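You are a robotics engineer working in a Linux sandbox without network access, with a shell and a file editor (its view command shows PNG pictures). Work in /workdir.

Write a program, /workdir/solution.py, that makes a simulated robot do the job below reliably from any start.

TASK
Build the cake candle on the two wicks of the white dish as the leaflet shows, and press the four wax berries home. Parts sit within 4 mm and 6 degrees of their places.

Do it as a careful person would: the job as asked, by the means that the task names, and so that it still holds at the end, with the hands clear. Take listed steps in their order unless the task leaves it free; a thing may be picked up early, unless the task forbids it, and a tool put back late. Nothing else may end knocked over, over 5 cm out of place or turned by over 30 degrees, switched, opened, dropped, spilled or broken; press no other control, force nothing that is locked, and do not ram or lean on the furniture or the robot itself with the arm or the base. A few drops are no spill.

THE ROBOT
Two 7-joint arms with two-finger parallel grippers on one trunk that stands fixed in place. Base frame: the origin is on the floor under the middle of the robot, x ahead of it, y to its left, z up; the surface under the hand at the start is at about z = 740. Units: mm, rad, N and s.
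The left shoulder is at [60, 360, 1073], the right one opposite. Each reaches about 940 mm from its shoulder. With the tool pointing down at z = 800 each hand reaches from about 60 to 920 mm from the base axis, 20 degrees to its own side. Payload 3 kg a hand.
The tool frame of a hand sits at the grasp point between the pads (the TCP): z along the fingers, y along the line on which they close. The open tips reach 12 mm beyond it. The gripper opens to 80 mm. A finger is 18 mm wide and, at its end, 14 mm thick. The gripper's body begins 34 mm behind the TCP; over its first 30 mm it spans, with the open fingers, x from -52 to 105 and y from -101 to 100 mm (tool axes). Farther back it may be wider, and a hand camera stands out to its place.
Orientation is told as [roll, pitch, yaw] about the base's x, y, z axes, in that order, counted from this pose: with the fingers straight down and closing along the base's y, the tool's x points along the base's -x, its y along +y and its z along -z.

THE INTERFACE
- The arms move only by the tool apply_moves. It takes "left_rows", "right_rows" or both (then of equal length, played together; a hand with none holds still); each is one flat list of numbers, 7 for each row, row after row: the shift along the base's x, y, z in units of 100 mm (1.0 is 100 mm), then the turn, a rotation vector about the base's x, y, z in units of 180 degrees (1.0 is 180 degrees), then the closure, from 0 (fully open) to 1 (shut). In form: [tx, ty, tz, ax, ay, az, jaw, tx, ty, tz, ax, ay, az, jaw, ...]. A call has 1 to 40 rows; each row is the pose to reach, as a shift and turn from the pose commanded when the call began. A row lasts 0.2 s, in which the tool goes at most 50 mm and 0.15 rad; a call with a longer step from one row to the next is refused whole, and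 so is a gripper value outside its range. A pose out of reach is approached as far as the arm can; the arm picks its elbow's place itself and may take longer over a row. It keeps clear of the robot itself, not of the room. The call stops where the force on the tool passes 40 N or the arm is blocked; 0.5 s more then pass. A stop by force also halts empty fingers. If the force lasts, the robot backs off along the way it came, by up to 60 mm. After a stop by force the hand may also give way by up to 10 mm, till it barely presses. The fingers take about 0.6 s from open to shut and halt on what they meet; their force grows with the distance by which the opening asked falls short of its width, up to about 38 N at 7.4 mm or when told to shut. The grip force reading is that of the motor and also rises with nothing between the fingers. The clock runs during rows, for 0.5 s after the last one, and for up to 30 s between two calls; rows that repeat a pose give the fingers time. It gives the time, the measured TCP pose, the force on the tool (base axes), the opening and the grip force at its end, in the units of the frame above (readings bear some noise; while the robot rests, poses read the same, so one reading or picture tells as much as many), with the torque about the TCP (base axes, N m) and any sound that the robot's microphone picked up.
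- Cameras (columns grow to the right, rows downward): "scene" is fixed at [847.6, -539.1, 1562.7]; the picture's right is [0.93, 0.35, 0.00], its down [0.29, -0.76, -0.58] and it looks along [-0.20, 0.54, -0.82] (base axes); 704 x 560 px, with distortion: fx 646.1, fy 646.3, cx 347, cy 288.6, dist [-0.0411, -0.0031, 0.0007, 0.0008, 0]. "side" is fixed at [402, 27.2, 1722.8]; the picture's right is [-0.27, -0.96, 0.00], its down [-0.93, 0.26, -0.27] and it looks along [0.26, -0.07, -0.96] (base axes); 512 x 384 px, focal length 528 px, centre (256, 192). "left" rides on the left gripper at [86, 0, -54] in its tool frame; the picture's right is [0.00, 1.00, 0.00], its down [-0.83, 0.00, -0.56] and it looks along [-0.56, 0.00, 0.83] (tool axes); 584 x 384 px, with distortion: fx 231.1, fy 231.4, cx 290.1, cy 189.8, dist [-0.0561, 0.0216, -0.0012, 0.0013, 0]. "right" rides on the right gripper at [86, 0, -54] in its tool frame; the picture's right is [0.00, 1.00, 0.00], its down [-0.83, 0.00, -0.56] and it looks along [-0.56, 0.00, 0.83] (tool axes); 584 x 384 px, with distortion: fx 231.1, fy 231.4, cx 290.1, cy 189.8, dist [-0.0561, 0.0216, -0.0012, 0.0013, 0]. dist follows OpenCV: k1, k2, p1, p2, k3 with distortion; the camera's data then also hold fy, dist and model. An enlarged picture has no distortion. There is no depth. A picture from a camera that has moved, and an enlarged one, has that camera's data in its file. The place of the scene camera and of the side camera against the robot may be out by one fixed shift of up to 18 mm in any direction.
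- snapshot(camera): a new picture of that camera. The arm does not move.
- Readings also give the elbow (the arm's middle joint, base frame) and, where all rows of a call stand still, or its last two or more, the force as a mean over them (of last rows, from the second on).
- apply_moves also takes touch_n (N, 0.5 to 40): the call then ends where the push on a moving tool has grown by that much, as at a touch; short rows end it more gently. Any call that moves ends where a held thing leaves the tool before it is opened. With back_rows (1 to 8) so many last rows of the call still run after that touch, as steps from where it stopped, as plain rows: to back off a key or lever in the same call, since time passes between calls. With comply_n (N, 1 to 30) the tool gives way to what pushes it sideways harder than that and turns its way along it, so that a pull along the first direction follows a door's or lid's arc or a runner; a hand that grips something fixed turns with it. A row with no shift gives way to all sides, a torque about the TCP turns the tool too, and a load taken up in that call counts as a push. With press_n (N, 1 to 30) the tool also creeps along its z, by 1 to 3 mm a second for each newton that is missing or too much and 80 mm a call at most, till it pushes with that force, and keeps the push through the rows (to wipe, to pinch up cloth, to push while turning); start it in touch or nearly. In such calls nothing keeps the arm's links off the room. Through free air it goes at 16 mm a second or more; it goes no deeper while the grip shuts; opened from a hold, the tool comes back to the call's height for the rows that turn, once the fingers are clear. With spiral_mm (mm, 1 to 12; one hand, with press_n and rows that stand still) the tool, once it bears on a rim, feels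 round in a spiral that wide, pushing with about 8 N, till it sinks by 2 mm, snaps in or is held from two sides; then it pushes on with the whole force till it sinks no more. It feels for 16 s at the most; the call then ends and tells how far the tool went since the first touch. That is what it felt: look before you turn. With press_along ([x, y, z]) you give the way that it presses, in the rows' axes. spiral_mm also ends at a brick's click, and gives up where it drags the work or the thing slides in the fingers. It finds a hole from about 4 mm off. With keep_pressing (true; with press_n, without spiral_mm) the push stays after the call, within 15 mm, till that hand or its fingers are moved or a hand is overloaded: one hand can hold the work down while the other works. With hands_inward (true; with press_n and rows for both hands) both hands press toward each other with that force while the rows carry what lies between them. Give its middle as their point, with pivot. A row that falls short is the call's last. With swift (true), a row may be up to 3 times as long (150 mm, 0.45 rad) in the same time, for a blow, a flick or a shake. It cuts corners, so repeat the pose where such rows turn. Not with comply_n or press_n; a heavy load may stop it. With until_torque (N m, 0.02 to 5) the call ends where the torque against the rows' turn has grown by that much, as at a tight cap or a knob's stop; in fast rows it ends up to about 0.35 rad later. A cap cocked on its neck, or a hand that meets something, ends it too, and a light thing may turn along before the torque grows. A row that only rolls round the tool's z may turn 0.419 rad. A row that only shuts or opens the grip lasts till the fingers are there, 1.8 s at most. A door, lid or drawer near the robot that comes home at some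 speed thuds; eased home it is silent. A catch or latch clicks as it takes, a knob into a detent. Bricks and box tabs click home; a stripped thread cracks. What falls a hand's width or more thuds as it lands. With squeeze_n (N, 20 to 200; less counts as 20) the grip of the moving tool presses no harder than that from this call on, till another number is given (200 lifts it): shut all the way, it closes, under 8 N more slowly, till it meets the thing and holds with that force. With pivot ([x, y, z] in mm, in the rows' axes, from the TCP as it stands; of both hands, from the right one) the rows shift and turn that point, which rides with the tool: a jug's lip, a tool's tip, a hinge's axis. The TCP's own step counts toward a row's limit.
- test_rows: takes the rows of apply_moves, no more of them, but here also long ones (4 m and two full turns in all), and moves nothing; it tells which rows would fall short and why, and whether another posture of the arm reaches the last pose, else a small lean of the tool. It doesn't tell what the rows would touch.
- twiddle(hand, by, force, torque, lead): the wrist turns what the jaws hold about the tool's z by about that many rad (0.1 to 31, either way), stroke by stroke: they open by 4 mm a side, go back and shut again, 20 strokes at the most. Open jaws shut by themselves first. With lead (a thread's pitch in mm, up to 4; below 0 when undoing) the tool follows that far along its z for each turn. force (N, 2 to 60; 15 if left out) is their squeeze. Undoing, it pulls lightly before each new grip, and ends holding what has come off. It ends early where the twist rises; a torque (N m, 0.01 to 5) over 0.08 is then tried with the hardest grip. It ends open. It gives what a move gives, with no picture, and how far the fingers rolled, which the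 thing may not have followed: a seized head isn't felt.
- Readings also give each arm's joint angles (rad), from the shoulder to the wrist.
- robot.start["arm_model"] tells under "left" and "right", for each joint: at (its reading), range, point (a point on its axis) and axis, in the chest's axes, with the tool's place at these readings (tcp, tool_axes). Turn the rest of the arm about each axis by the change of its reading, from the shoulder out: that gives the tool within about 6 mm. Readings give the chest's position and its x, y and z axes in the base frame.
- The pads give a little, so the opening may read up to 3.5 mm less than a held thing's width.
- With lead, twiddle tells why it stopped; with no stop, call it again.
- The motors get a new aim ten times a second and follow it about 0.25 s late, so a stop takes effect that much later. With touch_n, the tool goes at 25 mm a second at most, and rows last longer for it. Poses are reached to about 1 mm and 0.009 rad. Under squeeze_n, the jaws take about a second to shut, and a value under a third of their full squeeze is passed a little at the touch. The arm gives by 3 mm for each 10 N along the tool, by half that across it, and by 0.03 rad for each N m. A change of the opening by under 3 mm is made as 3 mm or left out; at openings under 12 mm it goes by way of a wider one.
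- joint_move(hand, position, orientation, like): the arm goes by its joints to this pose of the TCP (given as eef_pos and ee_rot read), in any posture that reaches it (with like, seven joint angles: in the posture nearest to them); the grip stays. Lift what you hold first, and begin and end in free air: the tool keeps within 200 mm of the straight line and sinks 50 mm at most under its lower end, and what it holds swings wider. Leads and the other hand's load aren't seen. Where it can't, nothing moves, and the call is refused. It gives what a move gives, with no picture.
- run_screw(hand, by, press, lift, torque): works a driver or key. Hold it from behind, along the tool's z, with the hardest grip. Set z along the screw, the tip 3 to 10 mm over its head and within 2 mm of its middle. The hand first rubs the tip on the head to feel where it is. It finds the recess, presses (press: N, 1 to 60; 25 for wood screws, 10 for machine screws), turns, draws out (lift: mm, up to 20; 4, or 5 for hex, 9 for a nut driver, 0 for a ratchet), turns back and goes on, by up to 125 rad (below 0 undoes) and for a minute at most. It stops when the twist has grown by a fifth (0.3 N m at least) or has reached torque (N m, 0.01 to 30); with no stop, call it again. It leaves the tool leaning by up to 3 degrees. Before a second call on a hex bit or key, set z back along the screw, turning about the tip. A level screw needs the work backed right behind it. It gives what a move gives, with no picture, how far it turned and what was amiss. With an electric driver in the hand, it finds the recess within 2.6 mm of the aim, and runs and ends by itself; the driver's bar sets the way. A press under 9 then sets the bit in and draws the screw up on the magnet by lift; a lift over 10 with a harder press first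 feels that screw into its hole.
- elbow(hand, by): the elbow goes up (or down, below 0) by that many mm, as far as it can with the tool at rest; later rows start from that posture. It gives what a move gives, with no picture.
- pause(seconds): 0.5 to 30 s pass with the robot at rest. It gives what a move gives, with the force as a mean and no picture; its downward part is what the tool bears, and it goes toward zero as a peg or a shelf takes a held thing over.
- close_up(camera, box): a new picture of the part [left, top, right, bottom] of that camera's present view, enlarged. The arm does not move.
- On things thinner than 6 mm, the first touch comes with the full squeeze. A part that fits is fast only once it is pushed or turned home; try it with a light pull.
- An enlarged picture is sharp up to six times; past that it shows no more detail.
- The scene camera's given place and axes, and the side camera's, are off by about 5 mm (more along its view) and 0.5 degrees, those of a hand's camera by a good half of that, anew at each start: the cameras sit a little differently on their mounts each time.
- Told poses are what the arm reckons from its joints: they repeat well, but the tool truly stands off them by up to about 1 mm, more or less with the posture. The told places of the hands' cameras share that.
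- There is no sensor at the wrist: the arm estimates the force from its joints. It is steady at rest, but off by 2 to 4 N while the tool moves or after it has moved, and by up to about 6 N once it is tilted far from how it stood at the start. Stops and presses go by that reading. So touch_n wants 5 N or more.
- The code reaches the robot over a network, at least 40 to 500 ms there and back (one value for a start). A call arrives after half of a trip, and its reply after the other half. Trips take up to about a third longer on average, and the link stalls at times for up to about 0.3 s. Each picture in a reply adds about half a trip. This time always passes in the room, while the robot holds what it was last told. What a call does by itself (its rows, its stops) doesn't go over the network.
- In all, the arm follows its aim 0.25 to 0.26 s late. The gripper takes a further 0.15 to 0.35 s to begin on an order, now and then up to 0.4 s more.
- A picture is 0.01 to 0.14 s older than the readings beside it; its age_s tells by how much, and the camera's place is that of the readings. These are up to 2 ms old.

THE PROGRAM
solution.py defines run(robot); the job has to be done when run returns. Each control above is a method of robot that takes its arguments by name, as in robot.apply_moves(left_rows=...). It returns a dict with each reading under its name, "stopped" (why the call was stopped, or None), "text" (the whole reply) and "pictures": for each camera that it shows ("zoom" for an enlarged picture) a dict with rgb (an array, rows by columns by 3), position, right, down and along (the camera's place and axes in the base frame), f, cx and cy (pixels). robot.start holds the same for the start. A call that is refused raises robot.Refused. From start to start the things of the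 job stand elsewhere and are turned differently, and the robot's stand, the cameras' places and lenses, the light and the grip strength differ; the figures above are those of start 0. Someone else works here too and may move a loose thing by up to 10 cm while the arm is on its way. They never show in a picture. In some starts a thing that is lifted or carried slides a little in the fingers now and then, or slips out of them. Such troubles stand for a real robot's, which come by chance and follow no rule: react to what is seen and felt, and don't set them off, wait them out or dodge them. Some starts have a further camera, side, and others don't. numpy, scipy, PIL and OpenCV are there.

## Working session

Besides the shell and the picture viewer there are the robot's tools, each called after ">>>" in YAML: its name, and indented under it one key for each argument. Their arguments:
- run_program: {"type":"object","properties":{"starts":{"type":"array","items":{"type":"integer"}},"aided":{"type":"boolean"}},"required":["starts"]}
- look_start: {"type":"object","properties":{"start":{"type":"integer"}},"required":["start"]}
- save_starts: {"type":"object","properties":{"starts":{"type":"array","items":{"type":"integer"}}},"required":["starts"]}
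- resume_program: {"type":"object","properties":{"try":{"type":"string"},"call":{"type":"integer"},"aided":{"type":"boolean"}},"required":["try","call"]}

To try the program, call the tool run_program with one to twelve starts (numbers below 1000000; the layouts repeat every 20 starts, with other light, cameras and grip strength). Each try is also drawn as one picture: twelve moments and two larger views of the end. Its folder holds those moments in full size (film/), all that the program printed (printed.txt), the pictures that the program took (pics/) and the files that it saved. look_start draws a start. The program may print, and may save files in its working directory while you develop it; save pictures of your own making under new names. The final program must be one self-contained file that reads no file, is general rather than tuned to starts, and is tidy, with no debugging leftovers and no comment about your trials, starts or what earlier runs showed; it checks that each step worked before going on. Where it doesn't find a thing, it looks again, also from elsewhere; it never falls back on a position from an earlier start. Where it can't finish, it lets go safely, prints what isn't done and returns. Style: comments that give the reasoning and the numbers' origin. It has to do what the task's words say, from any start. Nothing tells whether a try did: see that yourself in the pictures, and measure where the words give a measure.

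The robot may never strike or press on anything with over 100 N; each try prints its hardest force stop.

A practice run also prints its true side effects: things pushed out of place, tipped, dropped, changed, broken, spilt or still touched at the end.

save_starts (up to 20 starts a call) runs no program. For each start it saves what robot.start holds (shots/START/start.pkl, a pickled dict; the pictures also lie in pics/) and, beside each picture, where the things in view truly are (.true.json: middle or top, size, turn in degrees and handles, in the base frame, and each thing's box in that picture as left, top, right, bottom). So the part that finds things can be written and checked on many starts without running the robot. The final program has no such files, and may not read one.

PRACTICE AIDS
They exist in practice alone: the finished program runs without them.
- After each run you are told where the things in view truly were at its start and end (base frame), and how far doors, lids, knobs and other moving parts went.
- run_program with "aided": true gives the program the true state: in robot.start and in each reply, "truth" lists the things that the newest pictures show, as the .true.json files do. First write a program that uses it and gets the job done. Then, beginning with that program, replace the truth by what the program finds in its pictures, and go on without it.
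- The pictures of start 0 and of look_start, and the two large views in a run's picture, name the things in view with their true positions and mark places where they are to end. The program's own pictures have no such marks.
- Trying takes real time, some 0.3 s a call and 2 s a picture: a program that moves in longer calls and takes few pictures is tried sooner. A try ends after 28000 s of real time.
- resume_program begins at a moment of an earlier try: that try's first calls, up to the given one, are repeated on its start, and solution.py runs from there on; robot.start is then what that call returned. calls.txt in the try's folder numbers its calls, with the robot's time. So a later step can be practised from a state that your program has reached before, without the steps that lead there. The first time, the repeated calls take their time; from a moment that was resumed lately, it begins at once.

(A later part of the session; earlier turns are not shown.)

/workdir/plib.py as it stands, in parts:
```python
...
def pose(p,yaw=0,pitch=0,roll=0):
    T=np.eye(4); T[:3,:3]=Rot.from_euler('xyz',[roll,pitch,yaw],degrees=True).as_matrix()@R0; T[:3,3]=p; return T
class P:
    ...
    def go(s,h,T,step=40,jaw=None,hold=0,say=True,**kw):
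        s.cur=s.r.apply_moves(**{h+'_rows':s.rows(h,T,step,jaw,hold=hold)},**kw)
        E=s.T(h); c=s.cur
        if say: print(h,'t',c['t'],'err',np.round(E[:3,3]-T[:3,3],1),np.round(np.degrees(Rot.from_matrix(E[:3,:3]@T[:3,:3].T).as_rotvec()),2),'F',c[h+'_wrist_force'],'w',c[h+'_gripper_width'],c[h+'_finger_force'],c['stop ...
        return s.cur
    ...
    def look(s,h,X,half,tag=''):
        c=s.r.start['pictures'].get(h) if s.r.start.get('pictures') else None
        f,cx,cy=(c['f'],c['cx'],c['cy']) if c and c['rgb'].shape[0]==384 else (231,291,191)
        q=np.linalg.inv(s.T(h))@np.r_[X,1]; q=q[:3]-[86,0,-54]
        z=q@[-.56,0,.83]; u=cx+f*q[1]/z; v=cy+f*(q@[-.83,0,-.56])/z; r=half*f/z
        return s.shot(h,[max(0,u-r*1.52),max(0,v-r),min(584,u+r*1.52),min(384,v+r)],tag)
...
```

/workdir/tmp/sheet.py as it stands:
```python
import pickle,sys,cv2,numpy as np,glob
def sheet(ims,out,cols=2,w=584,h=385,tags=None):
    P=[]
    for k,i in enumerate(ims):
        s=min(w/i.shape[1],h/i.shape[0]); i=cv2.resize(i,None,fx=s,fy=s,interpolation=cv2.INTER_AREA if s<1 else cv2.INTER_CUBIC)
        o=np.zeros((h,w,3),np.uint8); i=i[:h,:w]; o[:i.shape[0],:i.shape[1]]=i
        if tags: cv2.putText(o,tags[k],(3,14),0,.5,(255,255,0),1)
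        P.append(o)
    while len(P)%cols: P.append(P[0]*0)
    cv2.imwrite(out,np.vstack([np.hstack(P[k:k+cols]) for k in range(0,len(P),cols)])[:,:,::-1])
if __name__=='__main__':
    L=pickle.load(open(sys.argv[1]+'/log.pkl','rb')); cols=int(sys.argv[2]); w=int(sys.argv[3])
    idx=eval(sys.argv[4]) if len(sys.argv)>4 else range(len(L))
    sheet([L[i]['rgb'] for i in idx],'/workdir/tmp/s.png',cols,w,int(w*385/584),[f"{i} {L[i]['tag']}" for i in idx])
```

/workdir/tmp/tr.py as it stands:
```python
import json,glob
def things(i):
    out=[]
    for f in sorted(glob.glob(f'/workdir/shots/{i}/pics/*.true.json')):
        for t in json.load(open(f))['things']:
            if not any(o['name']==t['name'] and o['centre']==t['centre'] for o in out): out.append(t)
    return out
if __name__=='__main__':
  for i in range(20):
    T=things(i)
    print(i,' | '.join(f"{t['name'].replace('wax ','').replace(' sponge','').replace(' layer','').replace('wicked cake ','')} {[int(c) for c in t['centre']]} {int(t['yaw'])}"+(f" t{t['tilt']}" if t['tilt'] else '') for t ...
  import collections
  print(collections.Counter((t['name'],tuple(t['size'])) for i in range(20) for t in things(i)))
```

>>> run_program:
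  starts: [0]

```text
start 0: the program ran to its end; ended at 29 s after 33 calls; force stops 0; side effects: none; picture: runs/005_start0/film.png
truly, at the start (base frame, mm): wicked cake dish middle [635.0, -15.0, 787.0], turned -90.0 degrees; brown wax sponge middle [675.0, 143.0, 747.0], turned -164.0 degrees; wax cream layer middle [677.0, -152.0, 745.0], turned -174.0 degrees; pink wax sponge middle [466.0, -216.0, 747.0], turned -151.0 degrees; wax cream layer middle [454.0, -44.0, 745.0], turned -114.0 degrees; yellow wax sponge middle [528.0, 162.0, 747.0], turned 119.0 degrees; green wax icing middle [681.0, -266.0, 746.0], turned 72.0 degrees; wax strawberry middle [831.0, 9.0, 750.0], turned 8.0 degrees; wax blackberry middle [775.0, 60.0, 749.0], turned -116.0 degrees; wax blackberry middle [770.0, -212.0, 749.0], turned 177.0 degrees; wax strawberry middle [838.0, -196.0, 750.0], turned -179.0 degrees; red tape gun middle [604.0, 325.0, 769.0], turned 0.0 degrees; berry block middle [740.0, -15.0, 748.0], turned -90.0 degrees; unwicked tin middle [620.0, -408.0, 753.0], turned -90.0 degrees; unwicked tin middle [712.0, -408.0, 753.0], turned -90.0 degrees; unwicked tin middle [620.0, -500.0, 753.0], turned -90.0 degrees
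truly, at the end (base frame, mm): wicked cake dish middle [635.0, -15.0, 787.0], turned -90.0 degrees; brown wax sponge middle [675.0, 143.0, 747.0], turned -164.0 degrees; wax cream layer middle [677.0, -152.0, 745.0], turned -174.0 degrees; pink wax sponge middle [466.0, -216.0, 747.0], turned -151.0 degrees; wax cream layer middle [454.0, -44.0, 745.0], turned -114.0 degrees; yellow wax sponge middle [528.0, 162.0, 747.0], turned 119.0 degrees; green wax icing middle [681.0, -266.0, 746.0], turned 72.0 degrees; wax strawberry middle [831.0, 9.0, 750.0], turned 8.0 degrees; wax blackberry middle [775.0, 60.0, 749.0], turned -116.0 degrees; wax blackberry middle [770.0, -212.0, 749.0], turned 177.0 degrees; wax strawberry middle [838.0, -196.0, 750.0], turned -179.0 degrees; red tape gun middle [604.0, 325.0, 769.0], turned 0.0 degrees; berry block middle [740.0, -15.0, 748.0], turned -90.0 degrees; unwicked tin middle [620.0, -408.0, 753.0], turned -90.0 degrees; unwicked tin middle [712.0, -408.0, 753.0], turned -90.0 degrees
left t 0.8 err [-0.4 -0.1  0.4] [ 0.    0.11 -0.11] F [-0.1, 0.2, -0.7] w 80.0 0.0  
right t 4.4 err [ 0.4 -0.1  0.4] [-0.19 -0.16 -0.17] F [0.5, 3.4, 3.1] w 80.0 0.0  
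t: 4.4
left_eef_pos: [549.4, 130.1, 1000.0]
left_ee_rot: [0.0, 0.0, -0.002]
left_wrist_force: [-0.4, 0.2, -0.3]
left_moment: [0.1, 0.02, 0.06]
left_gripper_width: 80.0
left_finger_force: 0.0
left_joint angles: [0.349, 0.063, 0.091, 2.185, -0.009, 0.894, 0.443]
left_elbow: [153.0, 318.0, 1383.1]
right_eef_pos: [550.4, -167.2, 1081.5]
right_ee_rot: [-0.005, -0.974, 1.572]
right_wrist_force: [0.5, 3.4, 3.1]
right_moment: [-0.28, -0.18, 0.0]
right_gripper_width: 80.0
right_finger_force: 0.0
right_joint angles: [0.419, -0.082, -0.3, 2.286, 1.103, 1.129, -2.068]
right_elbow: [118.0, -361.1, 1394.1]
right joints allow a turn about the tool's z of: [4.014, -1.571]
chest position: [-0.5, 0.2, 1073.2]
chest axes: [[1.0, 0.0, 0.0002], [0.0, 1.0, 0.0], [-0.0002, 0.0, 1.0]]
left t 8.2 err [ 0.5  0.4 -0.2] [0.11 0.23 0.1 ] F [-1.8, -0.3, -0.5] w 80.0 0.1  
left grip 0.0 29.8 [-1.8, -0.3, -0.6] 
left grip 20.0 0.0 [-1.8, -0.4, -0.5] 
left t 14.1 err [-0.3 -0.7  0.5] [-0.04 -0.28  0.14] F [-1.4, -0.9, -1.1] w 20.0 0.1  
0.3 [549.8, 129.5, 1000.7] [0.003, -0.005, -0.787]
0.3 [550.7, 130.1, 1000.5] [0.003, -0.003, -0.787]
0.3 [550.6, 130.1, 1000.5] [0.003, -0.005, -0.787]
-0.3 [550.7, 130.1, 1000.6] [0.003, -0.005, -0.787]
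-0.3 [550.6, 130.0, 1000.5] [0.003, -0.005, -0.787]
-0.3 [549.8, 129.6, 1000.8] [0.003, -0.005, -0.787]
1 [550.9, 130.1, 1000.8] [0.003, -0.003, -0.787]
-1 [549.7, 129.6, 1000.6] [0.003, -0.005, -0.787]
0.3 [549.7, 129.7, 1000.6] [0.003, -0.005, -0.787]
0.3 [549.7, 129.7, 1000.6] [0.003, -0.005, -0.787]
0.3 [549.8, 130.1, 1000.5] [0.003, -0.003, -0.787]
-0.3 [549.7, 130.0, 1000.5] [0.003, -0.005, -0.787]
-0.3 [549.7, 130.0, 1000.5] [0.003, -0.005, -0.787]
-0.3 [550.3, 129.2, 1000.7] [0.003, -0.003, -0.787]
1 [550.0, 130.3, 1000.6] [0.003, -0.005, -0.787]
-1 [550.0, 130.2, 1000.6] [0.003, -0.005, -0.787]
[550.0, 130.2, 1000.6]
{'stopped': None, 'text': 'left hand would fall short: row 1 (row 1: the arm is stretched; short by 129.0 mm and 0.0 rad; no clear posture reaches the last pose from here)', 'left hand would fall short': 'row 1 (row 1: the arm is stretched; short by 129.0 mm and 0.0 rad; no clear posture reaches the last pose from here)', 'pictures': {}}
{'stopped': None, 'text': 'every row is in reach', 'every row is in reach': '', 'pictures': {}}
```

```bash
cd /workdir; ls runs/005_start0; python3 tmp/sheet.py runs/005_start0 2 640
```

```text
calls.txt
film
film.png
log.pkl
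pics
printed.txt
solution.py
```

View /workdir/tmp/s.png

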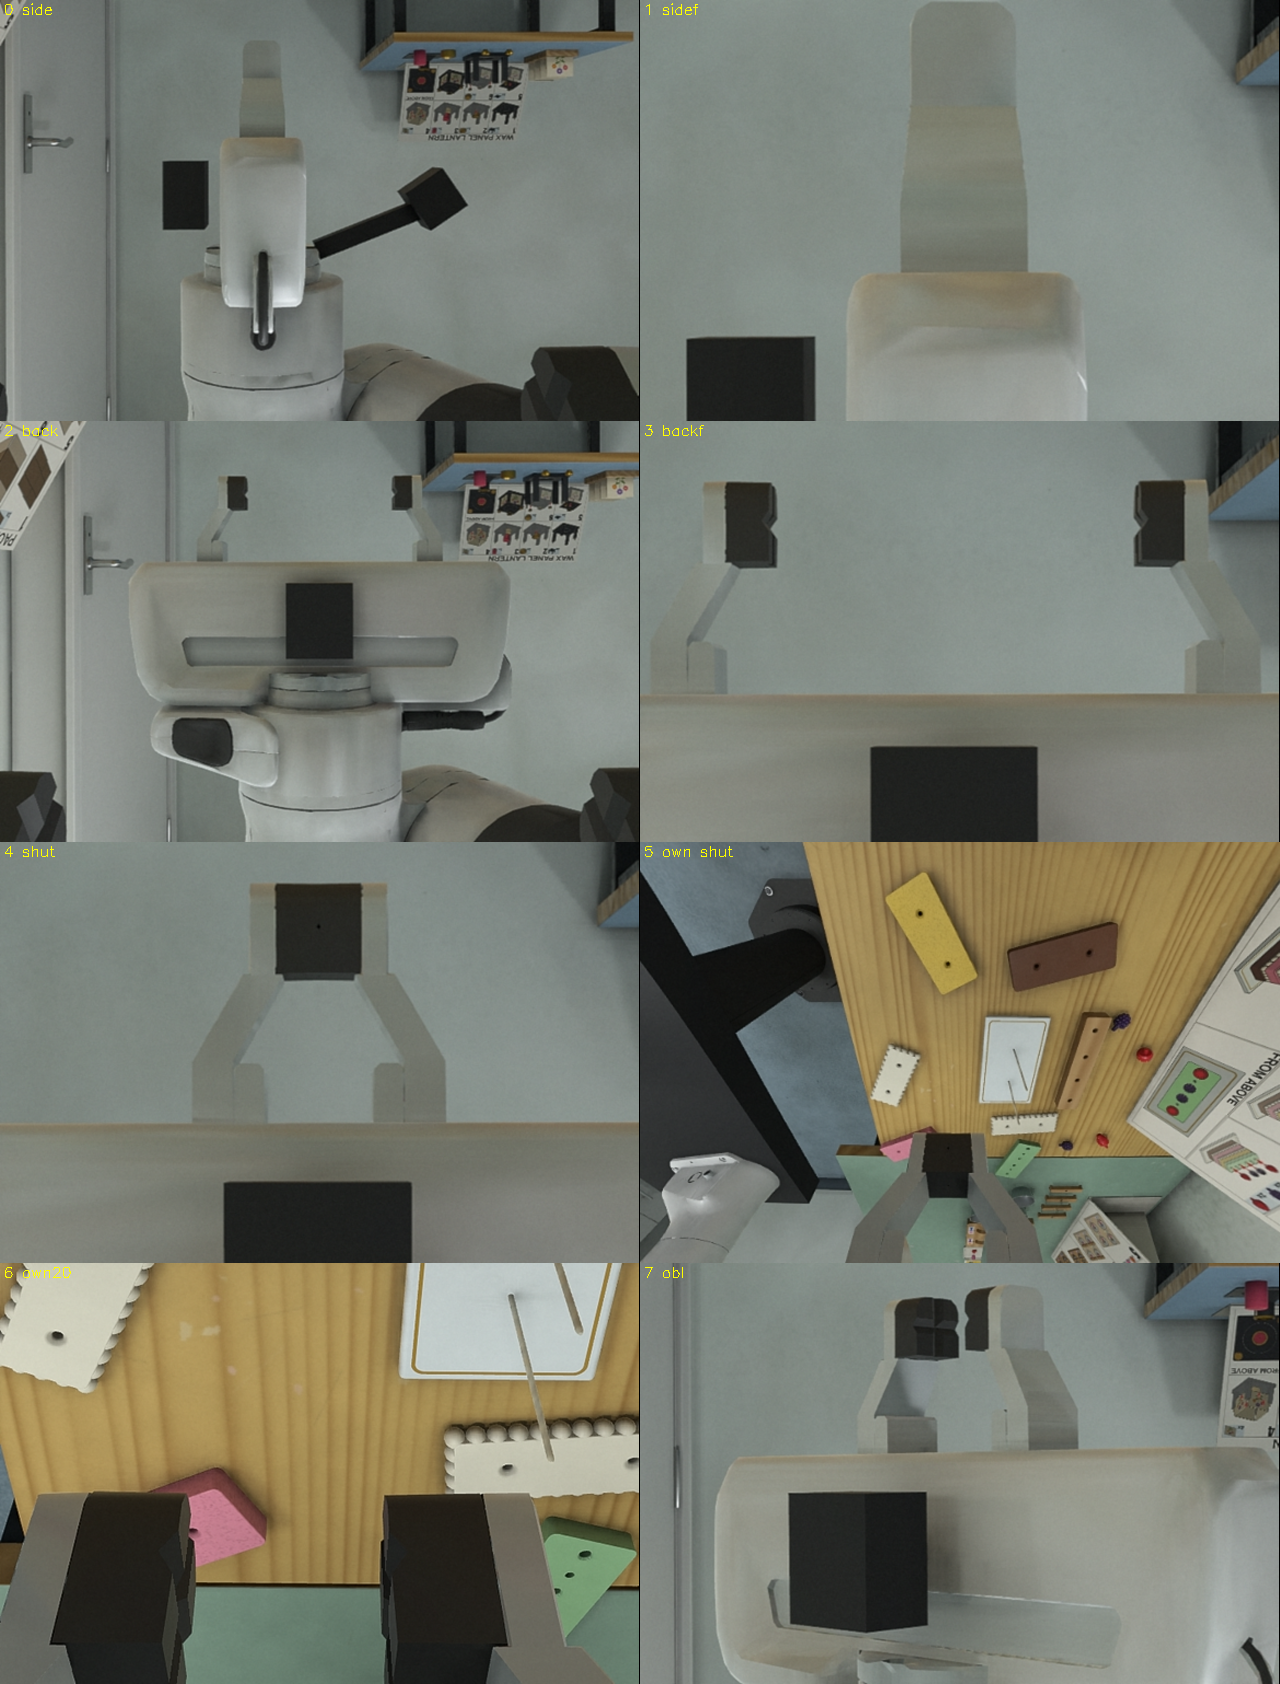

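```bash
cd /workdir; cat > tmp/m1.py <<'E'
import pickle,numpy as np,cv2
L=pickle.load(open('runs/005_start0/log.pkl','rb'))
def bp(p,u,v,ax,val):
    u=u*584/640; v=v*584/640
    Ti=np.linalg.inv(p['T']['left']); o=(Ti@np.r_[p['position'],1])[:3]; d=Ti[:3,:3]@(p['along']+p['right']*(u-p['cx'])/p['f']+p['down']*(v-p['cy'])/p['f'])
    return np.round(o+d*(val-o[ax])/d[ax],1)
p=L[0]
print('tip',bp(p,245,41,1,-52),bp(p,278,41,1,-52))
print('palm',bp(p,221,139,1,-95),bp(p,303,139,1,-95),bp(p,223,300,1,-95))
print('box',[bp(p,*q,1,-16) for q in[(163,161),(205,161),(163,229)]])
print('cam',[bp(p,*q,1,-13) for q in[(439,167),(467,205),(434,229),(407,193)]],'rod',bp(p,316,250,1,0),bp(p,410,212,1,0))
print('link7',bp(p,181,282,1,0),bp(p,343,282,1,0))
p=L[2]
print('back box',bp(p,286,583-421,0,-52),bp(p,353,659-421,0,-52))
print('knob',bp(p,151,715-421,0,-50),bp(p,151,755-421,0,-50),bp(p,275,785-421,0,-50))
p=L[3]
for q in[(703,482),(725,482),(777,484),(777,513),(766,523),(777,534),(777,567),(1134,484),(1134,513),(1145,523),(1134,534),(1134,567),(1209,482),(652,650),(1260,650),(726,650)]:
    print(q,bp(p,q[0]-640,q[1]-421,0,0))
a=L[7]['rgb'][10:110,200:400]; b=L[3]['rgb'][45:145,30:230]
cv2.imwrite('tmp/a.png',cv2.resize(np.vstack([a,b]),None,fx=4,fy=4,interpolation=cv2.INTER_CUBIC).astype(np.float32).clip(0,85)[:,:,::-1]*3)
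E
python3 tmp/m1.py
```

```text
tip [ -9.1 -52.   10.6] [  6.1 -52.   10.6]
palm [-17.9 -95.  -35.3] [ 15.1 -95.  -35.2] [ -17.1  -95.  -100. ]
box [array([-51.6, -16. , -45.1]), array([-30.2, -16. , -45.1]), array([-51.6, -16. , -79.8])]
cam [array([ 89.8, -13. , -48.2]), array([104.2, -13. , -67.7]), array([ 87.2, -13. , -80. ]), array([ 73.4, -13. , -61.5])] rod [ 27.6   0.  -92.6] [ 77.6   0.  -72.4]
link7 [ -44.1    0.  -109.6] [  42.     0.  -109.6]
back box [-52.   16.1 -45.5] [-52.  -14.9 -80.4]
knob [ -50.    78.7 -107.1] [ -50.    78.6 -125.6] [ -50.    21.  -139.2]
(703, 482) [ 0.  54.9 10.7]
(725, 482) [ 0.  50.2 10.7]
(777, 484) [ 0.  39.  10.3]
(777, 513) [ 0.  39.   4.1]
(766, 523) [ 0.  41.4  1.9]
(777, 534) [ 0.  39.  -0.4]
(777, 567) [ 0.  39.  -7.5]
(1134, 484) [  0.  -37.5  10.5]
(1134, 513) [  0.  -37.6   4.3]
(1145, 523) [  0.  -39.9   2.1]
(1134, 534) [  0.  -37.6  -0.2]
(1134, 567) [  0.  -37.6  -7.3]
(1209, 482) [  0.  -53.6  11. ]
(652, 650) [  0.   65.8 -25.4]
(1260, 650) [  0.  -64.6 -25. ]
(726, 650) [  0.   49.9 -25.4][ WARN:0@0.029] global loadsave.cpp:1063 imwrite_ Unsupported depth image for selected encoder is fallbacked to CV_8U.
```

View /workdir/tmp/a.png

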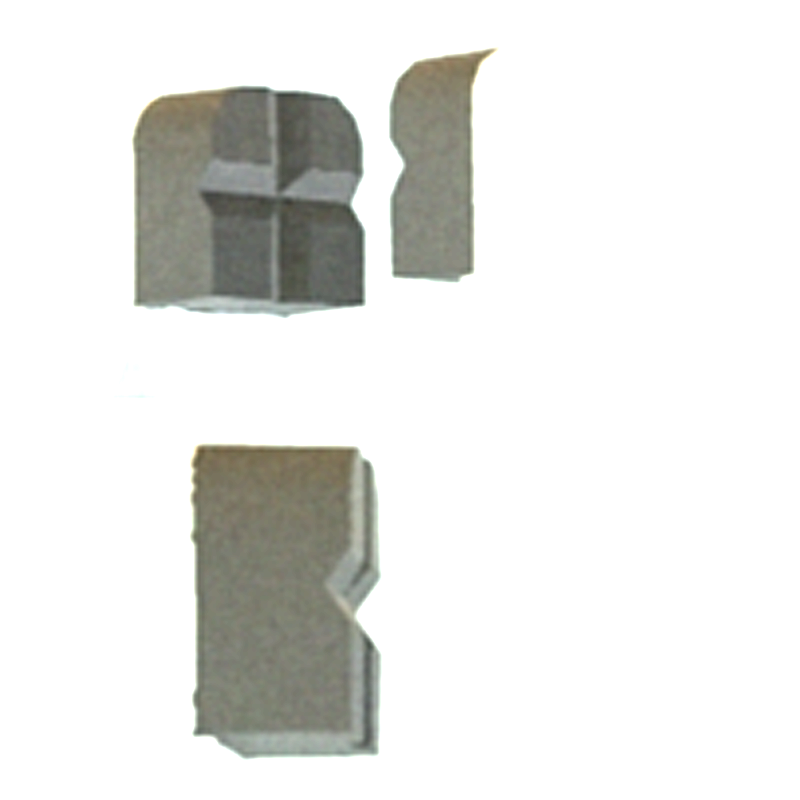

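```bash
cd /workdir; cat >> plib.py <<'E'
def view(X,dist,yaw,pitch):
    T=pose([0,0,0],yaw,pitch); T[:3,3]=np.array(X)-T[:3,:3]@(np.array([86,0,-54])+dist*np.array([-.559,0,.829])); return T
def up(T,d):
    T=T.copy(); T[2,3]+=d; return T
E
cat > solution.py <<'E'
import sys; sys.path.insert(0,'/workdir')
from plib import *
def run(robot):
    p=P(robot)
    p.go('left',pose([500,400,1050]))
    p.go('right',pose([600,-250,950]))
    for name,X,half,d in [('icing',[681,-266,750],66,150),('pink',[466,-216,752],66,150),('cream',[677,-152,750],66,170)]:
        for yaw,pitch in [(0,0),(80,0),(150,10),(-60,10),(40,34)]:
            p.go('right',view(X,d,yaw,pitch)); p.look('right',X,half,name)
    p.go('right',pose([600,-150,950],40))
    X=[635,-15,780]
    for yaw,pitch in [(0,0),(0,-25),(80,0),(150,0),(60,34),(-40,0)]:
        p.go('right',view(X,190,yaw,pitch)); p.look('right',X,100,'dish')
    p.go('right',pose([700,-200,900]))
    for name,X in [('black',[770,-212,749]),('straw',[838,-196,750])]:
        for yaw,pitch in [(0,0),(45,0),(90,0),(-45,0),(45,-20),(-45,-20)]:
            p.go('right',view(X,150,yaw,pitch)); p.look('right',X,21,name)
    p.go('right',pose([600,-250,950]))
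E
```

```text
(no output)
```

>>> run_program:
  starts: [0]

```text
start 0: the program ran to its end; ended at 102 s after 71 calls; force stops 0; side effects: none; picture: runs/006_start0/film.png
truly, at the start (base frame, mm): wicked cake dish middle [635.0, -15.0, 787.0], turned -90.0 degrees; brown wax sponge middle [675.0, 143.0, 747.0], turned -164.0 degrees; wax cream layer middle [677.0, -152.0, 745.0], turned -174.0 degrees; pink wax sponge middle [466.0, -216.0, 747.0], turned -151.0 degrees; wax cream layer middle [454.0, -44.0, 745.0], turned -114.0 degrees; yellow wax sponge middle [528.0, 162.0, 747.0], turned 119.0 degrees; green wax icing middle [681.0, -266.0, 746.0], turned 72.0 degrees; wax strawberry middle [831.0, 9.0, 750.0], turned 8.0 degrees; wax blackberry middle [775.0, 60.0, 749.0], turned -116.0 degrees; wax blackberry middle [770.0, -212.0, 749.0], turned 177.0 degrees; wax strawberry middle [838.0, -196.0, 750.0], turned -179.0 degrees; red tape gun middle [604.0, 325.0, 769.0], turned 0.0 degrees; berry block middle [740.0, -15.0, 748.0], turned -90.0 degrees; unwicked tin middle [620.0, -408.0, 753.0], turned -90.0 degrees; unwicked tin middle [712.0, -408.0, 753.0], turned -90.0 degrees; unwicked tin middle [620.0, -500.0, 753.0], turned -90.0 degrees
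truly, at the end (base frame, mm): wicked cake dish middle [635.0, -15.0, 787.0], turned -90.0 degrees; brown wax sponge middle [675.0, 143.0, 747.0], turned -164.0 degrees; wax cream layer middle [677.0, -152.0, 745.0], turned -174.0 degrees; pink wax sponge middle [466.0, -216.0, 747.0], turned -151.0 degrees; wax cream layer middle [454.0, -44.0, 745.0], turned -114.0 degrees; yellow wax sponge middle [528.0, 162.0, 747.0], turned 119.0 degrees; green wax icing middle [681.0, -266.0, 746.0], turned 72.0 degrees; wax strawberry middle [831.0, 9.0, 750.0], turned 8.0 degrees; wax blackberry middle [775.0, 60.0, 749.0], turned -116.0 degrees; wax blackberry middle [770.0, -212.0, 749.0], turned 177.0 degrees; wax strawberry middle [838.0, -196.0, 750.0], turned -179.0 degrees; unwicked tin middle [620.0, -408.0, 753.0], turned -90.0 degrees; unwicked tin middle [712.0, -408.0, 753.0], turned -90.0 degrees; red tape gun middle [604.0, 325.0, 769.0], turned 0.0 degrees; unwicked tin middle [620.0, -500.0, 753.0], turned -90.0 degrees; brown carton right bottom flap middle [490.0, 505.0, 744.0], turned to -0.0 degrees (shut 90.0, open 0.0)
truly, parts that move: brown carton right bottom flap turns from 90 (shut) to 0 (open) degrees: -0 at the start, -0 to -0 on the way, -0 at the end; brown carton back bottom flap turns from 90 (shut) to 0 (open) degrees: 0 at the start, 0 to 0 on the way, 0 at the end; brown carton right wall turns from 90 (shut) to 0 (open) degrees: 2 at the start, 2 to 2 on the way, 2 at the end; brown carton back wall turns from 90 (shut) to 0 (open) degrees: 178 at the start, 178 to 178 on the way, 178 at the end
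.7, -0.4, 0.5] w 80.0 0.0  
right t 31.5 err [-3.3  3.4  0.4] [ -0.33  -0.22 -25.91] F [0.6, 0.5, -0.4] w 80.0 0.1  
right t 32.5 err [-27.6 -35.1  12.4] [ -11.63  -27.66 -123.88] F [0.7, 0.8, 0.1] w 80.0 0.0  
right t 33.5 err [-198.1  -72.7  -15.4] [  7.32   7.65 -85.91] F [0.7, 0.8, 0.0] w 80.0 0.0  
right t 34.5 err [-205.5  -63.8  -15.4] [   0.92   14.02 -165.58] F [0.8, 0.7, 0.0] w 80.0 0.1  
right t 39.2 err [-0.2  0.1 -0.4] [ 0.29 -0.07 -0.18] F [1.9, -0.9, -0.2] w 80.0 0.1  
right t 43.7 err [-4.   2.6 -0.3] [  0.17  -0.38 -36.1 ] F [1.1, -0.1, -0.5] w 80.0 0.1  
right t 44.7 err [-32.7 -28.1  10. ] [ -13.97  -27.24 -133.78] F [1.2, 0.0, -0.1] w 80.0 0.1  
right t 45.7 err [  75.8   -3.8 -112.9] [   6.48   11.09 -135.69] F [1.2, -0.2, -0.1] w 80.0 0.0  
right t 46.5 err [  59.3 -136.6  -45.3] [  8.52   6.84 -95.54] F [1.0, 0.5, 0.5] w 80.0 0.1  
right t 47.5 err [  99.8 -135.4  -27.2] [ 29.    25.25 -91.97] F [1.5, 0.3, 0.8] w 80.0 0.0  
right t 48.6 err [  41.2 -115.5  -45.4] [   3.09   13.91 -174.73] F [1.7, 0.1, 0.9] w 80.0 0.1  
right t 52.8 err [ 0.2 -0.2  0.1] [ 0.    0.   -0.11] F [2.1, 0.2, -0.1] w 80.0 0.0  
right t 56.5 err [-2.1 -4.5  1.2] [3.81 1.24 9.2 ] F [2.3, -2.1, -0.7] w 80.0 0.1  
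right t 60.7 err [-0.3 -0.3 -0.7] [ 0.07  0.09 -0.22] F [1.5, -0.6, -0.1] w 80.0 0.0  
right t 62.7 err [0.8 0.  0.5] [-0.17 -0.    0.11] F [0.7, 0.8, 0.7] w 80.0 0.1  
right t 63.9 err [-1.   0.3  0.2] [-0.11  0.   -0.11] F [0.9, -1.4, 1.0] w 80.0 0.0  
right t 66.2 err [1.  0.3 0. ] [0.16 0.   0.09] F [0.7, -1.1, 0.2] w 80.0 0.1  
right t 68.4 err [ 0.  -0.2  0. ] [0.   0.   0.13] F [1.5, 0.3, 0.2] w 80.0 0.0  
right t 73.2 err [-0.3  0.2  0.2] [-0.   -0.16 -0.38] F [1.6, -0.8, -0.3] w 80.0 0.0  
right t 76.8 err [ 0.1 -0.3  0.3] [-0.16  0.01  0.28] F [0.9, -1.0, 1.1] w 80.0 0.1  
right t 80.5 err [ 0.5  0.1 -0.3] [ 0.27 -0.11 -0.22] F [0.5, -2.7, 0.0] w 80.0 0.0  
right t 82.9 err [-0.9 -0.1 -0.2] [-0.11 -0.11  0.23] F [1.9, -0.2, -0.7] w 80.0 0.0  
right t 85.1 err [ 0.3 -0.1 -0.4] [0.   0.   0.09] F [0.1, 0.1, 0.1] w 80.0 0.1  
right t 87.3 err [ 0.   0.1 -0.1] [-0.   -0.17 -0.1 ] F [1.3, 0.5, 0.2] w 80.0 0.0  
right t 92.2 err [ 0.2 -0.8  0.5] [ 0.08  0.08 -0.09] F [1.6, -0.5, 0.5] w 80.0 0.1  
right t 95.8 err [ 0.1  0.7 -0.1] [0.19 0.19 0.3 ] F [0.3, 0.1, 1.4] w 80.0 0.1  
right t 99.4 err [-0.2 -0.1 -0.3] [-0.19  0.19 -0.42] F [1.1, -1.5, -1.3] w 80.0 0.1  
right t 101.9 err [ 0.8  0.  -0.1] [-0.11 -0.29 -0.  ] F [0.7, -0.8, 0.6] w 80.0 0.1
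```

```bash
cd /workdir; head -14 runs/006_start0/printed.txt | cut -c1-150; python3 tmp/sheet.py runs/006_start0 3 520 "[0,1,4,5,10,11,15,16,19,21,23,25,27,28,31]"
```

```text
left t 2.0 err [-0.8 -0.2  0. ] [-0.11  0.   -0.17] F [-0.6, -0.3, -1.2] w 80.0 0.0  
right t 3.6 err [-0.2  0.3  0.1] [0. 0. 0.] F [0.7, 0.0, 0.9] w 80.0 0.0  
right t 5.0 err [0.6 0.3 0.9] [0.   0.06 0.  ] F [1.8, 0.0, 1.5] w 80.0 0.1  
right t 8.3 err [-0.2 -0.4 -1.1] [-0.23  0.04  0.1 ] F [1.1, -0.7, 0.9] w 80.0 0.1  
right t 11.3 err [ 0.4 -0.5 -0.1] [ 0.19  0.32 -0.11] F [1.2, -0.8, 0.1] w 80.0 0.0  
right t 15.8 err [-7.8  7.4  0.4] [ -0.07  -0.13 -45.1 ] F [0.9, 1.2, 0.4] w 80.0 0.1  
right t 16.8 err [-32.3 -30.2  11.8] [ -17.01  -26.92 -142.4 ] F [0.5, 0.6, 0.7] w 80.0 0.1  
right t 17.8 err [209.6 -52.7  -2.4] [   8.95    6.35 -104.27] F [1.5, 0.6, 0.5] w 80.0 0.1  
right t 23.9 err [-0.3  0.7 -0.2] [-0.33 -0.23 -0.3 ] F [1.3, -0.6, 1.1] w 80.0 0.1  
right t 26.9 err [-0.1 -0.7 -0.2] [-0.24  0.04  0.25] F [0.7, -0.4, 0.5] w 80.0 0.0  
right t 31.5 err [-3.3  3.4  0.4] [ -0.33  -0.22 -25.91] F [0.6, 0.5, -0.4] w 80.0 0.1  
right t 32.5 err [-27.6 -35.1  12.4] [ -11.63  -27.66 -123.88] F [0.7, 0.8, 0.1] w 80.0 0.0  
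right t 33.5 err [-198.1  -72.7  -15.4] [  7.32   7.65 -85.91] F [0.7, 0.8, 0.0] w 80.0 0.0  
right t 34.5 err [-205.5  -63.8  -15.4] [   0.92   14.02 -165.58] F [0.8, 0.7, 0.0] w 80.0 0.1  
```

View /workdir/tmp/s.png

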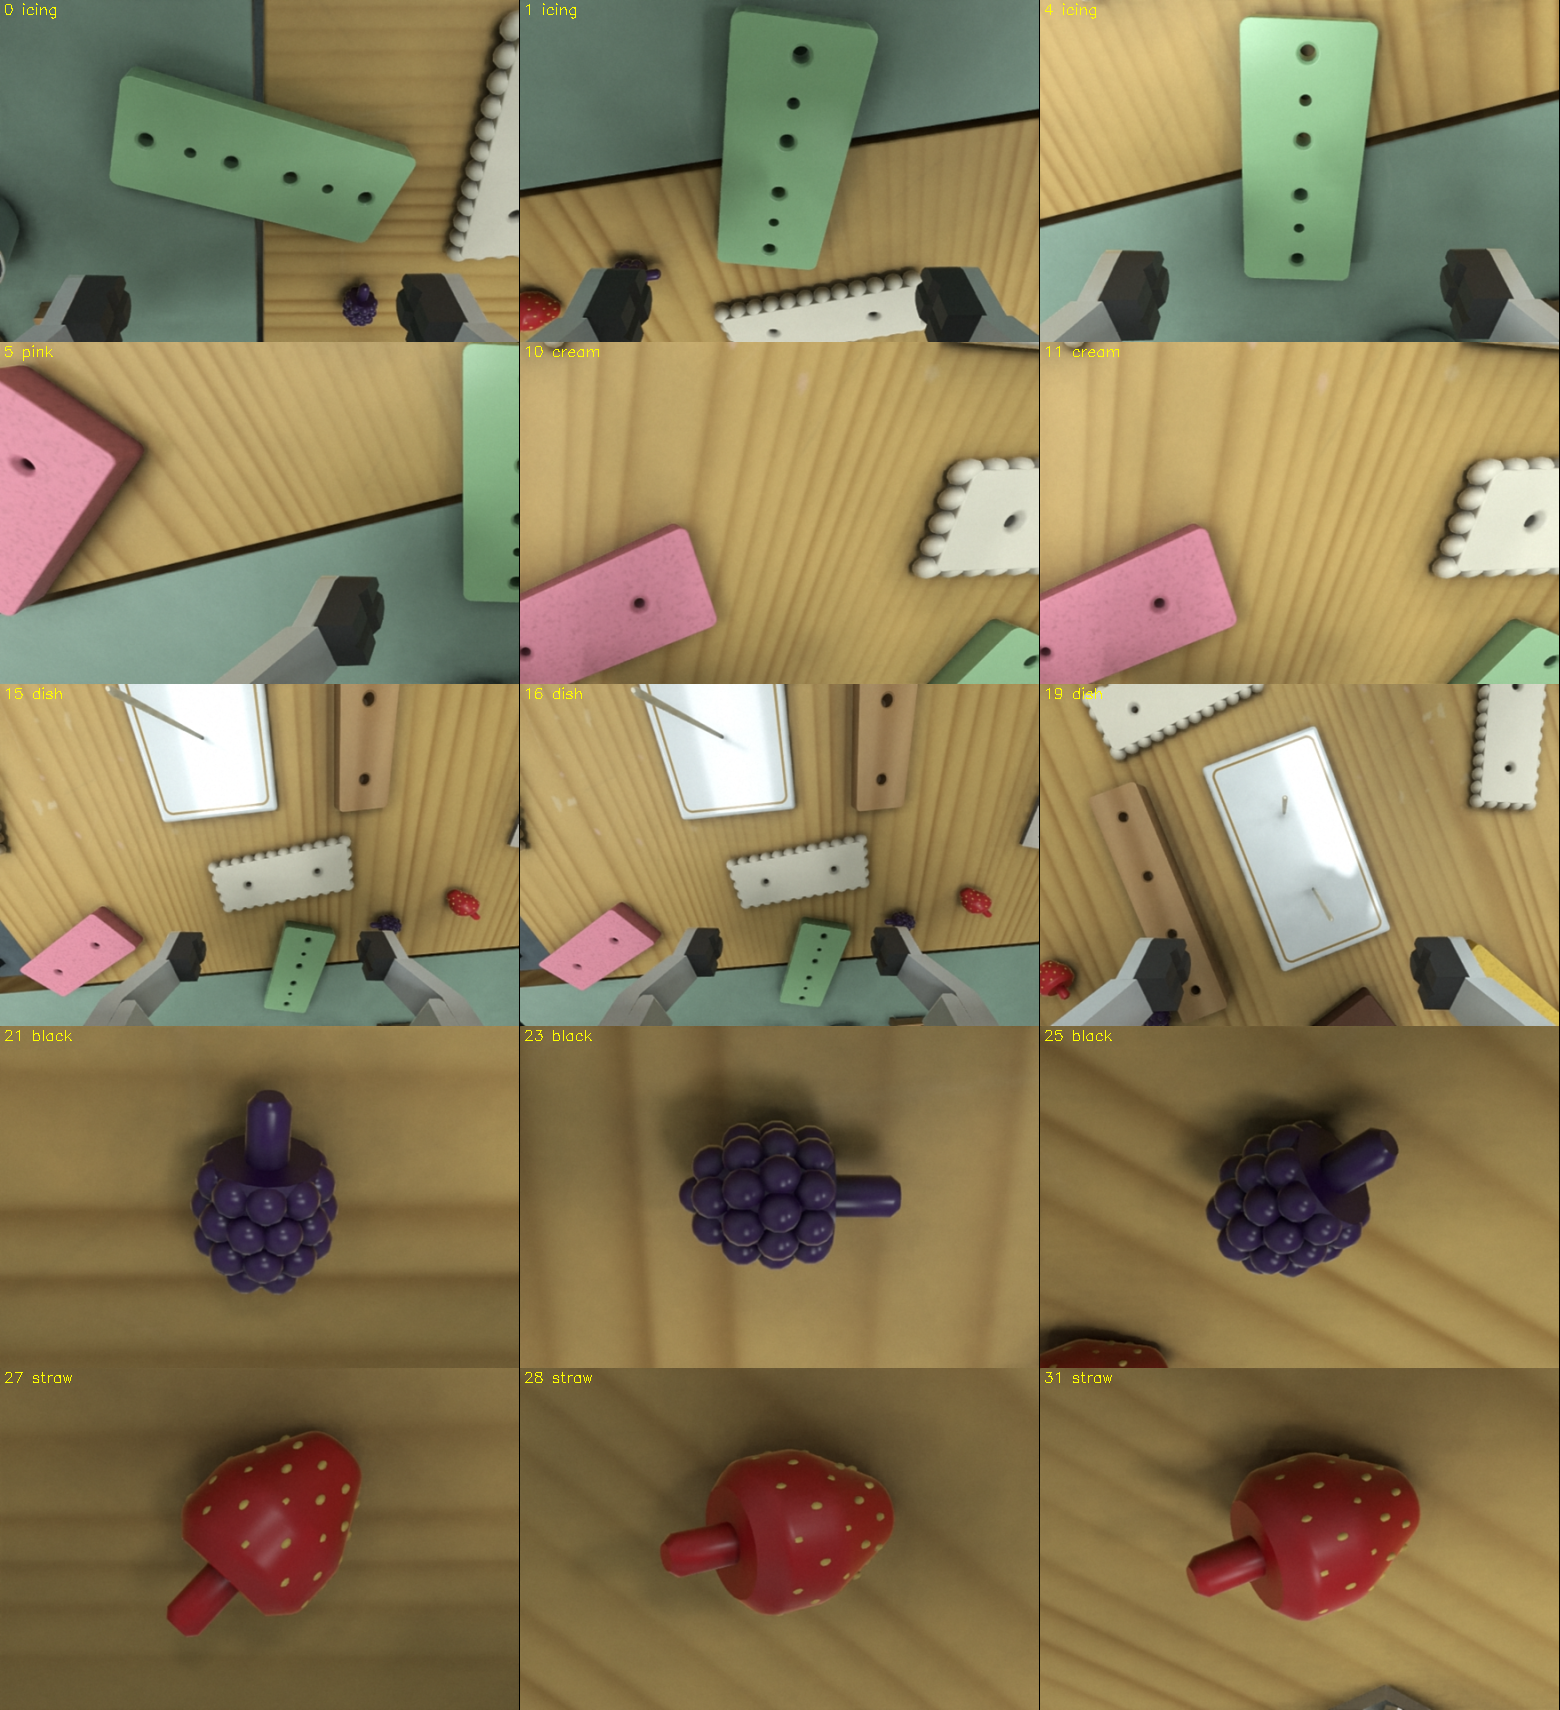

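>>> save_starts:
  starts: [20,21,22,23,24,25,26,27,28,29,30,31,32,33,34,35,36,37,38,39]

```text
shots/20: start.pkl, pics/000_scene.true.json, pics/000_right.true.json, pics/000_left.true.json, pics/000_side.true.json
shots/21: start.pkl, pics/000_scene.true.json, pics/000_right.true.json, pics/000_left.true.json, pics/000_side.true.json
shots/22: start.pkl, pics/000_scene.true.json, pics/000_right.true.json, pics/000_left.true.json, pics/000_side.true.json
shots/23: start.pkl, pics/000_scene.true.json, pics/000_right.true.json, pics/000_left.true.json, pics/000_side.true.json
shots/24: start.pkl, pics/000_scene.true.json, pics/000_right.true.json, pics/000_left.true.json, pics/000_side.true.json
shots/25: start.pkl, pics/000_scene.true.json, pics/000_right.true.json, pics/000_left.true.json, pics/000_side.true.json
shots/26: start.pkl, pics/000_scene.true.json, pics/000_right.true.json, pics/000_left.true.json, pics/000_side.true.json
shots/27: start.pkl, pics/000_scene.true.json, pics/000_right.true.json, pics/000_left.true.json, pics/000_side.true.json
shots/28: start.pkl, pics/000_scene.true.json, pics/000_right.true.json, pics/000_left.true.json, pics/000_side.true.json
shots/29: start.pkl, pics/000_scene.true.json, pics/000_right.true.json, pics/000_left.true.json, pics/000_side.true.json
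shots/30: start.pkl, pics/000_scene.true.json, pics/000_right.true.json, pics/000_left.true.json, pics/000_side.true.json
shots/31: start.pkl, pics/000_scene.true.json, pics/000_right.true.json, pics/000_left.true.json, pics/000_side.true.json
shots/32: start.pkl, pics/000_scene.true.json, pics/000_right.true.json, pics/000_left.true.json, pics/000_side.true.json
shots/33: start.pkl, pics/000_scene.true.json, pics/000_right.true.json, pics/000_left.true.json, pics/000_side.true.json
shots/34: start.pkl, pics/000_scene.true.json, pics/000_right.true.json, pics/000_left.true.json, pics/000_side.true.json
shots/35: start.pkl, pics/000_scene.true.json, pics/000_right.true.json, pics/000_left.true.json, pics/000_side.true.json
shots/36: start.pkl, pics/000_scene.true.json, pics/000_right.true.json, pics/000_left.true.json, pics/000_side.true.json
shots/37: start.pkl, pics/000_scene.true.json, pics/000_right.true.json, pics/000_left.true.json, pics/000_side.true.json
shots/38: start.pkl, pics/000_scene.true.json, pics/000_right.true.json, pics/000_left.true.json, pics/000_side.true.json
shots/39: start.pkl, pics/000_scene.true.json, pics/000_right.true.json, pics/000_left.true.json, pics/000_side.true.json
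```

```bash
cd /workdir; cat > tmp/col.py <<'E'
import sys; sys.path.insert(0,'/workdir/tmp')
from tr import things
import pickle,numpy as np,cv2,json,collections
def proj(p,X):
    q=(np.atleast_2d(X)-p['position'])@np.array([p['right'],p['down'],p['along']]).T
    K=np.array([[p['f'],0,p['cx']],[0,p.get('fy',p['f']),p['cy']],[0,0,1]])
    return cv2.projectPoints(q,np.zeros(3),np.zeros(3),K,np.array(p.get('dist',np.zeros(5)),float))[0][:,0]
S=collections.defaultdict(list)
for i in range(40):
    s=pickle.load(open(f'shots/{i}/start.pkl','rb'))
    for c in('left','right'):
        p=s['pictures'][c]; im=p['rgb'].astype(float)
        T=[t for t in json.load(open(f'shots/{i}/pics/000_{c}.true.json'))['things'] if 'box' in t]
        def samp(X):
            uv=np.round(proj(p,X)).astype(int); ok=(uv[:,0]>0)&(uv[:,0]<584)&(uv[:,1]>0)&(uv[:,1]<255)
            return np.median(im[uv[ok,1],uv[ok,0]],0) if ok.mean()>.5 else None
        allT=things(i)
        tg=[t for t in allT if 'tape' in t['name']]; y0=tg[0]['centre'][1]-325 if tg else 50; x0=tg[0]['centre'][0]-604 if tg else -50
        g=np.array([[x+x0,y+y0,740] for x in range(450,850,10) for y in range(-220,220,10)],float)
        uv=np.round(proj(p,g)).astype(int); ok=(uv[:,0]>0)&(uv[:,0]<584)&(uv[:,1]>0)&(uv[:,1]<255)
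        wood=np.median(im[uv[ok,1],uv[ok,0]],0); L=np.log(wood)
        S['wood'].append([L[0]-L[1],L[2]-L[1],L[1]])
        w=np.log(im[uv[ok,1],uv[ok,0]]+1)-L; w=np.c_[w[:,0]-w[:,1],w[:,2]-w[:,1],w[:,1]]
        S['wood25'].append(np.percentile(w,25,axis=0)); S['wood75'].append(np.percentile(w,75,axis=0))
        T.append(dict(name='greentable',centre=[520+x0,-350+y0,740],size=[100,50,0],yaw=0,foot_top_z=[740,740]))
        for t in T:
            if 'size' not in t: continue
            a=np.radians(t['yaw']); e=np.array([np.cos(a),np.sin(a),0]); n=np.array([-e[1],e[0],0]); C=np.array(t['centre'],float)
            if 'berry' in t['name'] and 'block' not in t['name']: X=[C+[a,b,4] for a in(-3,0,3) for b in(-3,0,3)]
            else:
                C[2]=748 if 'dish' in t['name'] else t['foot_top_z'][1]
                X=[C+e*a+n*b for a in range(-40,41,10) for b in(-12,-8,8,12)]
            m=samp(np.array(X))
            if m is not None:
                l=np.log(m+1)-L; S[t['name']].append([l[0]-l[1],l[2]-l[1],l[1]])
np.set_printoptions(precision=2,suppress=True)
for k,v in S.items():
    v=np.array(v); print(f'{k:20s}',len(v),*[np.percentile(v[:,j],[0,5,50,95,100]) for j in range(3)])
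E
python3 tmp/col.py
```

```text
wood                 80 [0.11 0.13 0.17 0.21 0.25] [-0.58 -0.56 -0.51 -0.46 -0.43] [4.65 4.73 4.91 5.06 5.17]
wood25               80 [-0.11 -0.03 -0.02 -0.01 -0.  ] [-0.07 -0.04 -0.02 -0.   -0.  ] [-0.18 -0.15 -0.09 -0.07 -0.05]
wood75               80 [0.01 0.01 0.02 0.04 0.06] [0.07 0.09 0.14 0.22 0.24] [0.05 0.07 0.09 0.13 0.16]
wicked cake dish     78 [-0.23 -0.22 -0.21 -0.19 -0.18] [0.44 0.47 0.5  0.52 0.53] [0.29 0.37 0.41 0.45 0.49]
brown wax sponge     74 [0.16 0.17 0.2  0.22 0.23] [0.17 0.18 0.22 0.27 0.29] [-0.93 -0.89 -0.8  -0.73 -0.66]
wax cream layer      117 [-0.21 -0.18 -0.16 -0.15 -0.15] [0.39 0.4  0.42 0.44 0.45] [0.31 0.34 0.42 0.49 0.52]
yellow wax sponge    49 [-0.09 -0.04 -0.03 -0.02 -0.01] [-0.35 -0.34 -0.28 -0.22 -0.21] [0.09 0.12 0.21 0.28 0.32]
green wax icing      76 [-0.45 -0.44 -0.42 -0.4  -0.39] [0.18 0.2  0.23 0.25 0.26] [0.12 0.17 0.26 0.34 0.38]
wax blackberry       138 [-0.03  0.03  0.09  0.18  0.22] [0.13 0.46 0.89 1.07 1.13] [-1.76 -1.46 -1.2  -0.72 -0.11]
red tape gun         38 [0.29 0.53 0.69 0.79 0.81] [-0.16  0.11  0.34  0.37  0.4 ] [-1.04 -1.01 -0.93 -0.62 -0.44]
berry block          37 [0.01 0.01 0.03 0.06 0.06] [0.06 0.08 0.12 0.14 0.16] [-0.16 -0.1  -0.01  0.03  0.04]
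pink wax sponge      47 [0.22 0.24 0.26 0.28 0.29] [0.59 0.6  0.62 0.65 0.66] [-0.17 -0.16 -0.07  0.02  0.04]
wax strawberry       132 [0.34 0.62 1.01 1.33 1.55] [0.11 0.2  0.46 0.55 0.6 ] [-1.86 -1.62 -1.03 -0.6  -0.34]
unwicked tin         117 [-0.34 -0.33 -0.29 -0.23 -0.22] [0.36 0.41 0.46 0.5  0.54] [-0.61 -0.53 -0.36 -0.25 -0.1 ]
greentable           41 [-0.38 -0.37 -0.36 -0.33 -0.33] [0.36 0.37 0.39 0.41 0.42] [-0.09 -0.04  0.04  0.11  0.14]
wick bar             12 [-0.33 -0.33 -0.27 -0.2  -0.19] [0.22 0.24 0.3  0.33 0.33] [-0.4  -0.4  -0.3  -0.15 -0.13]
```

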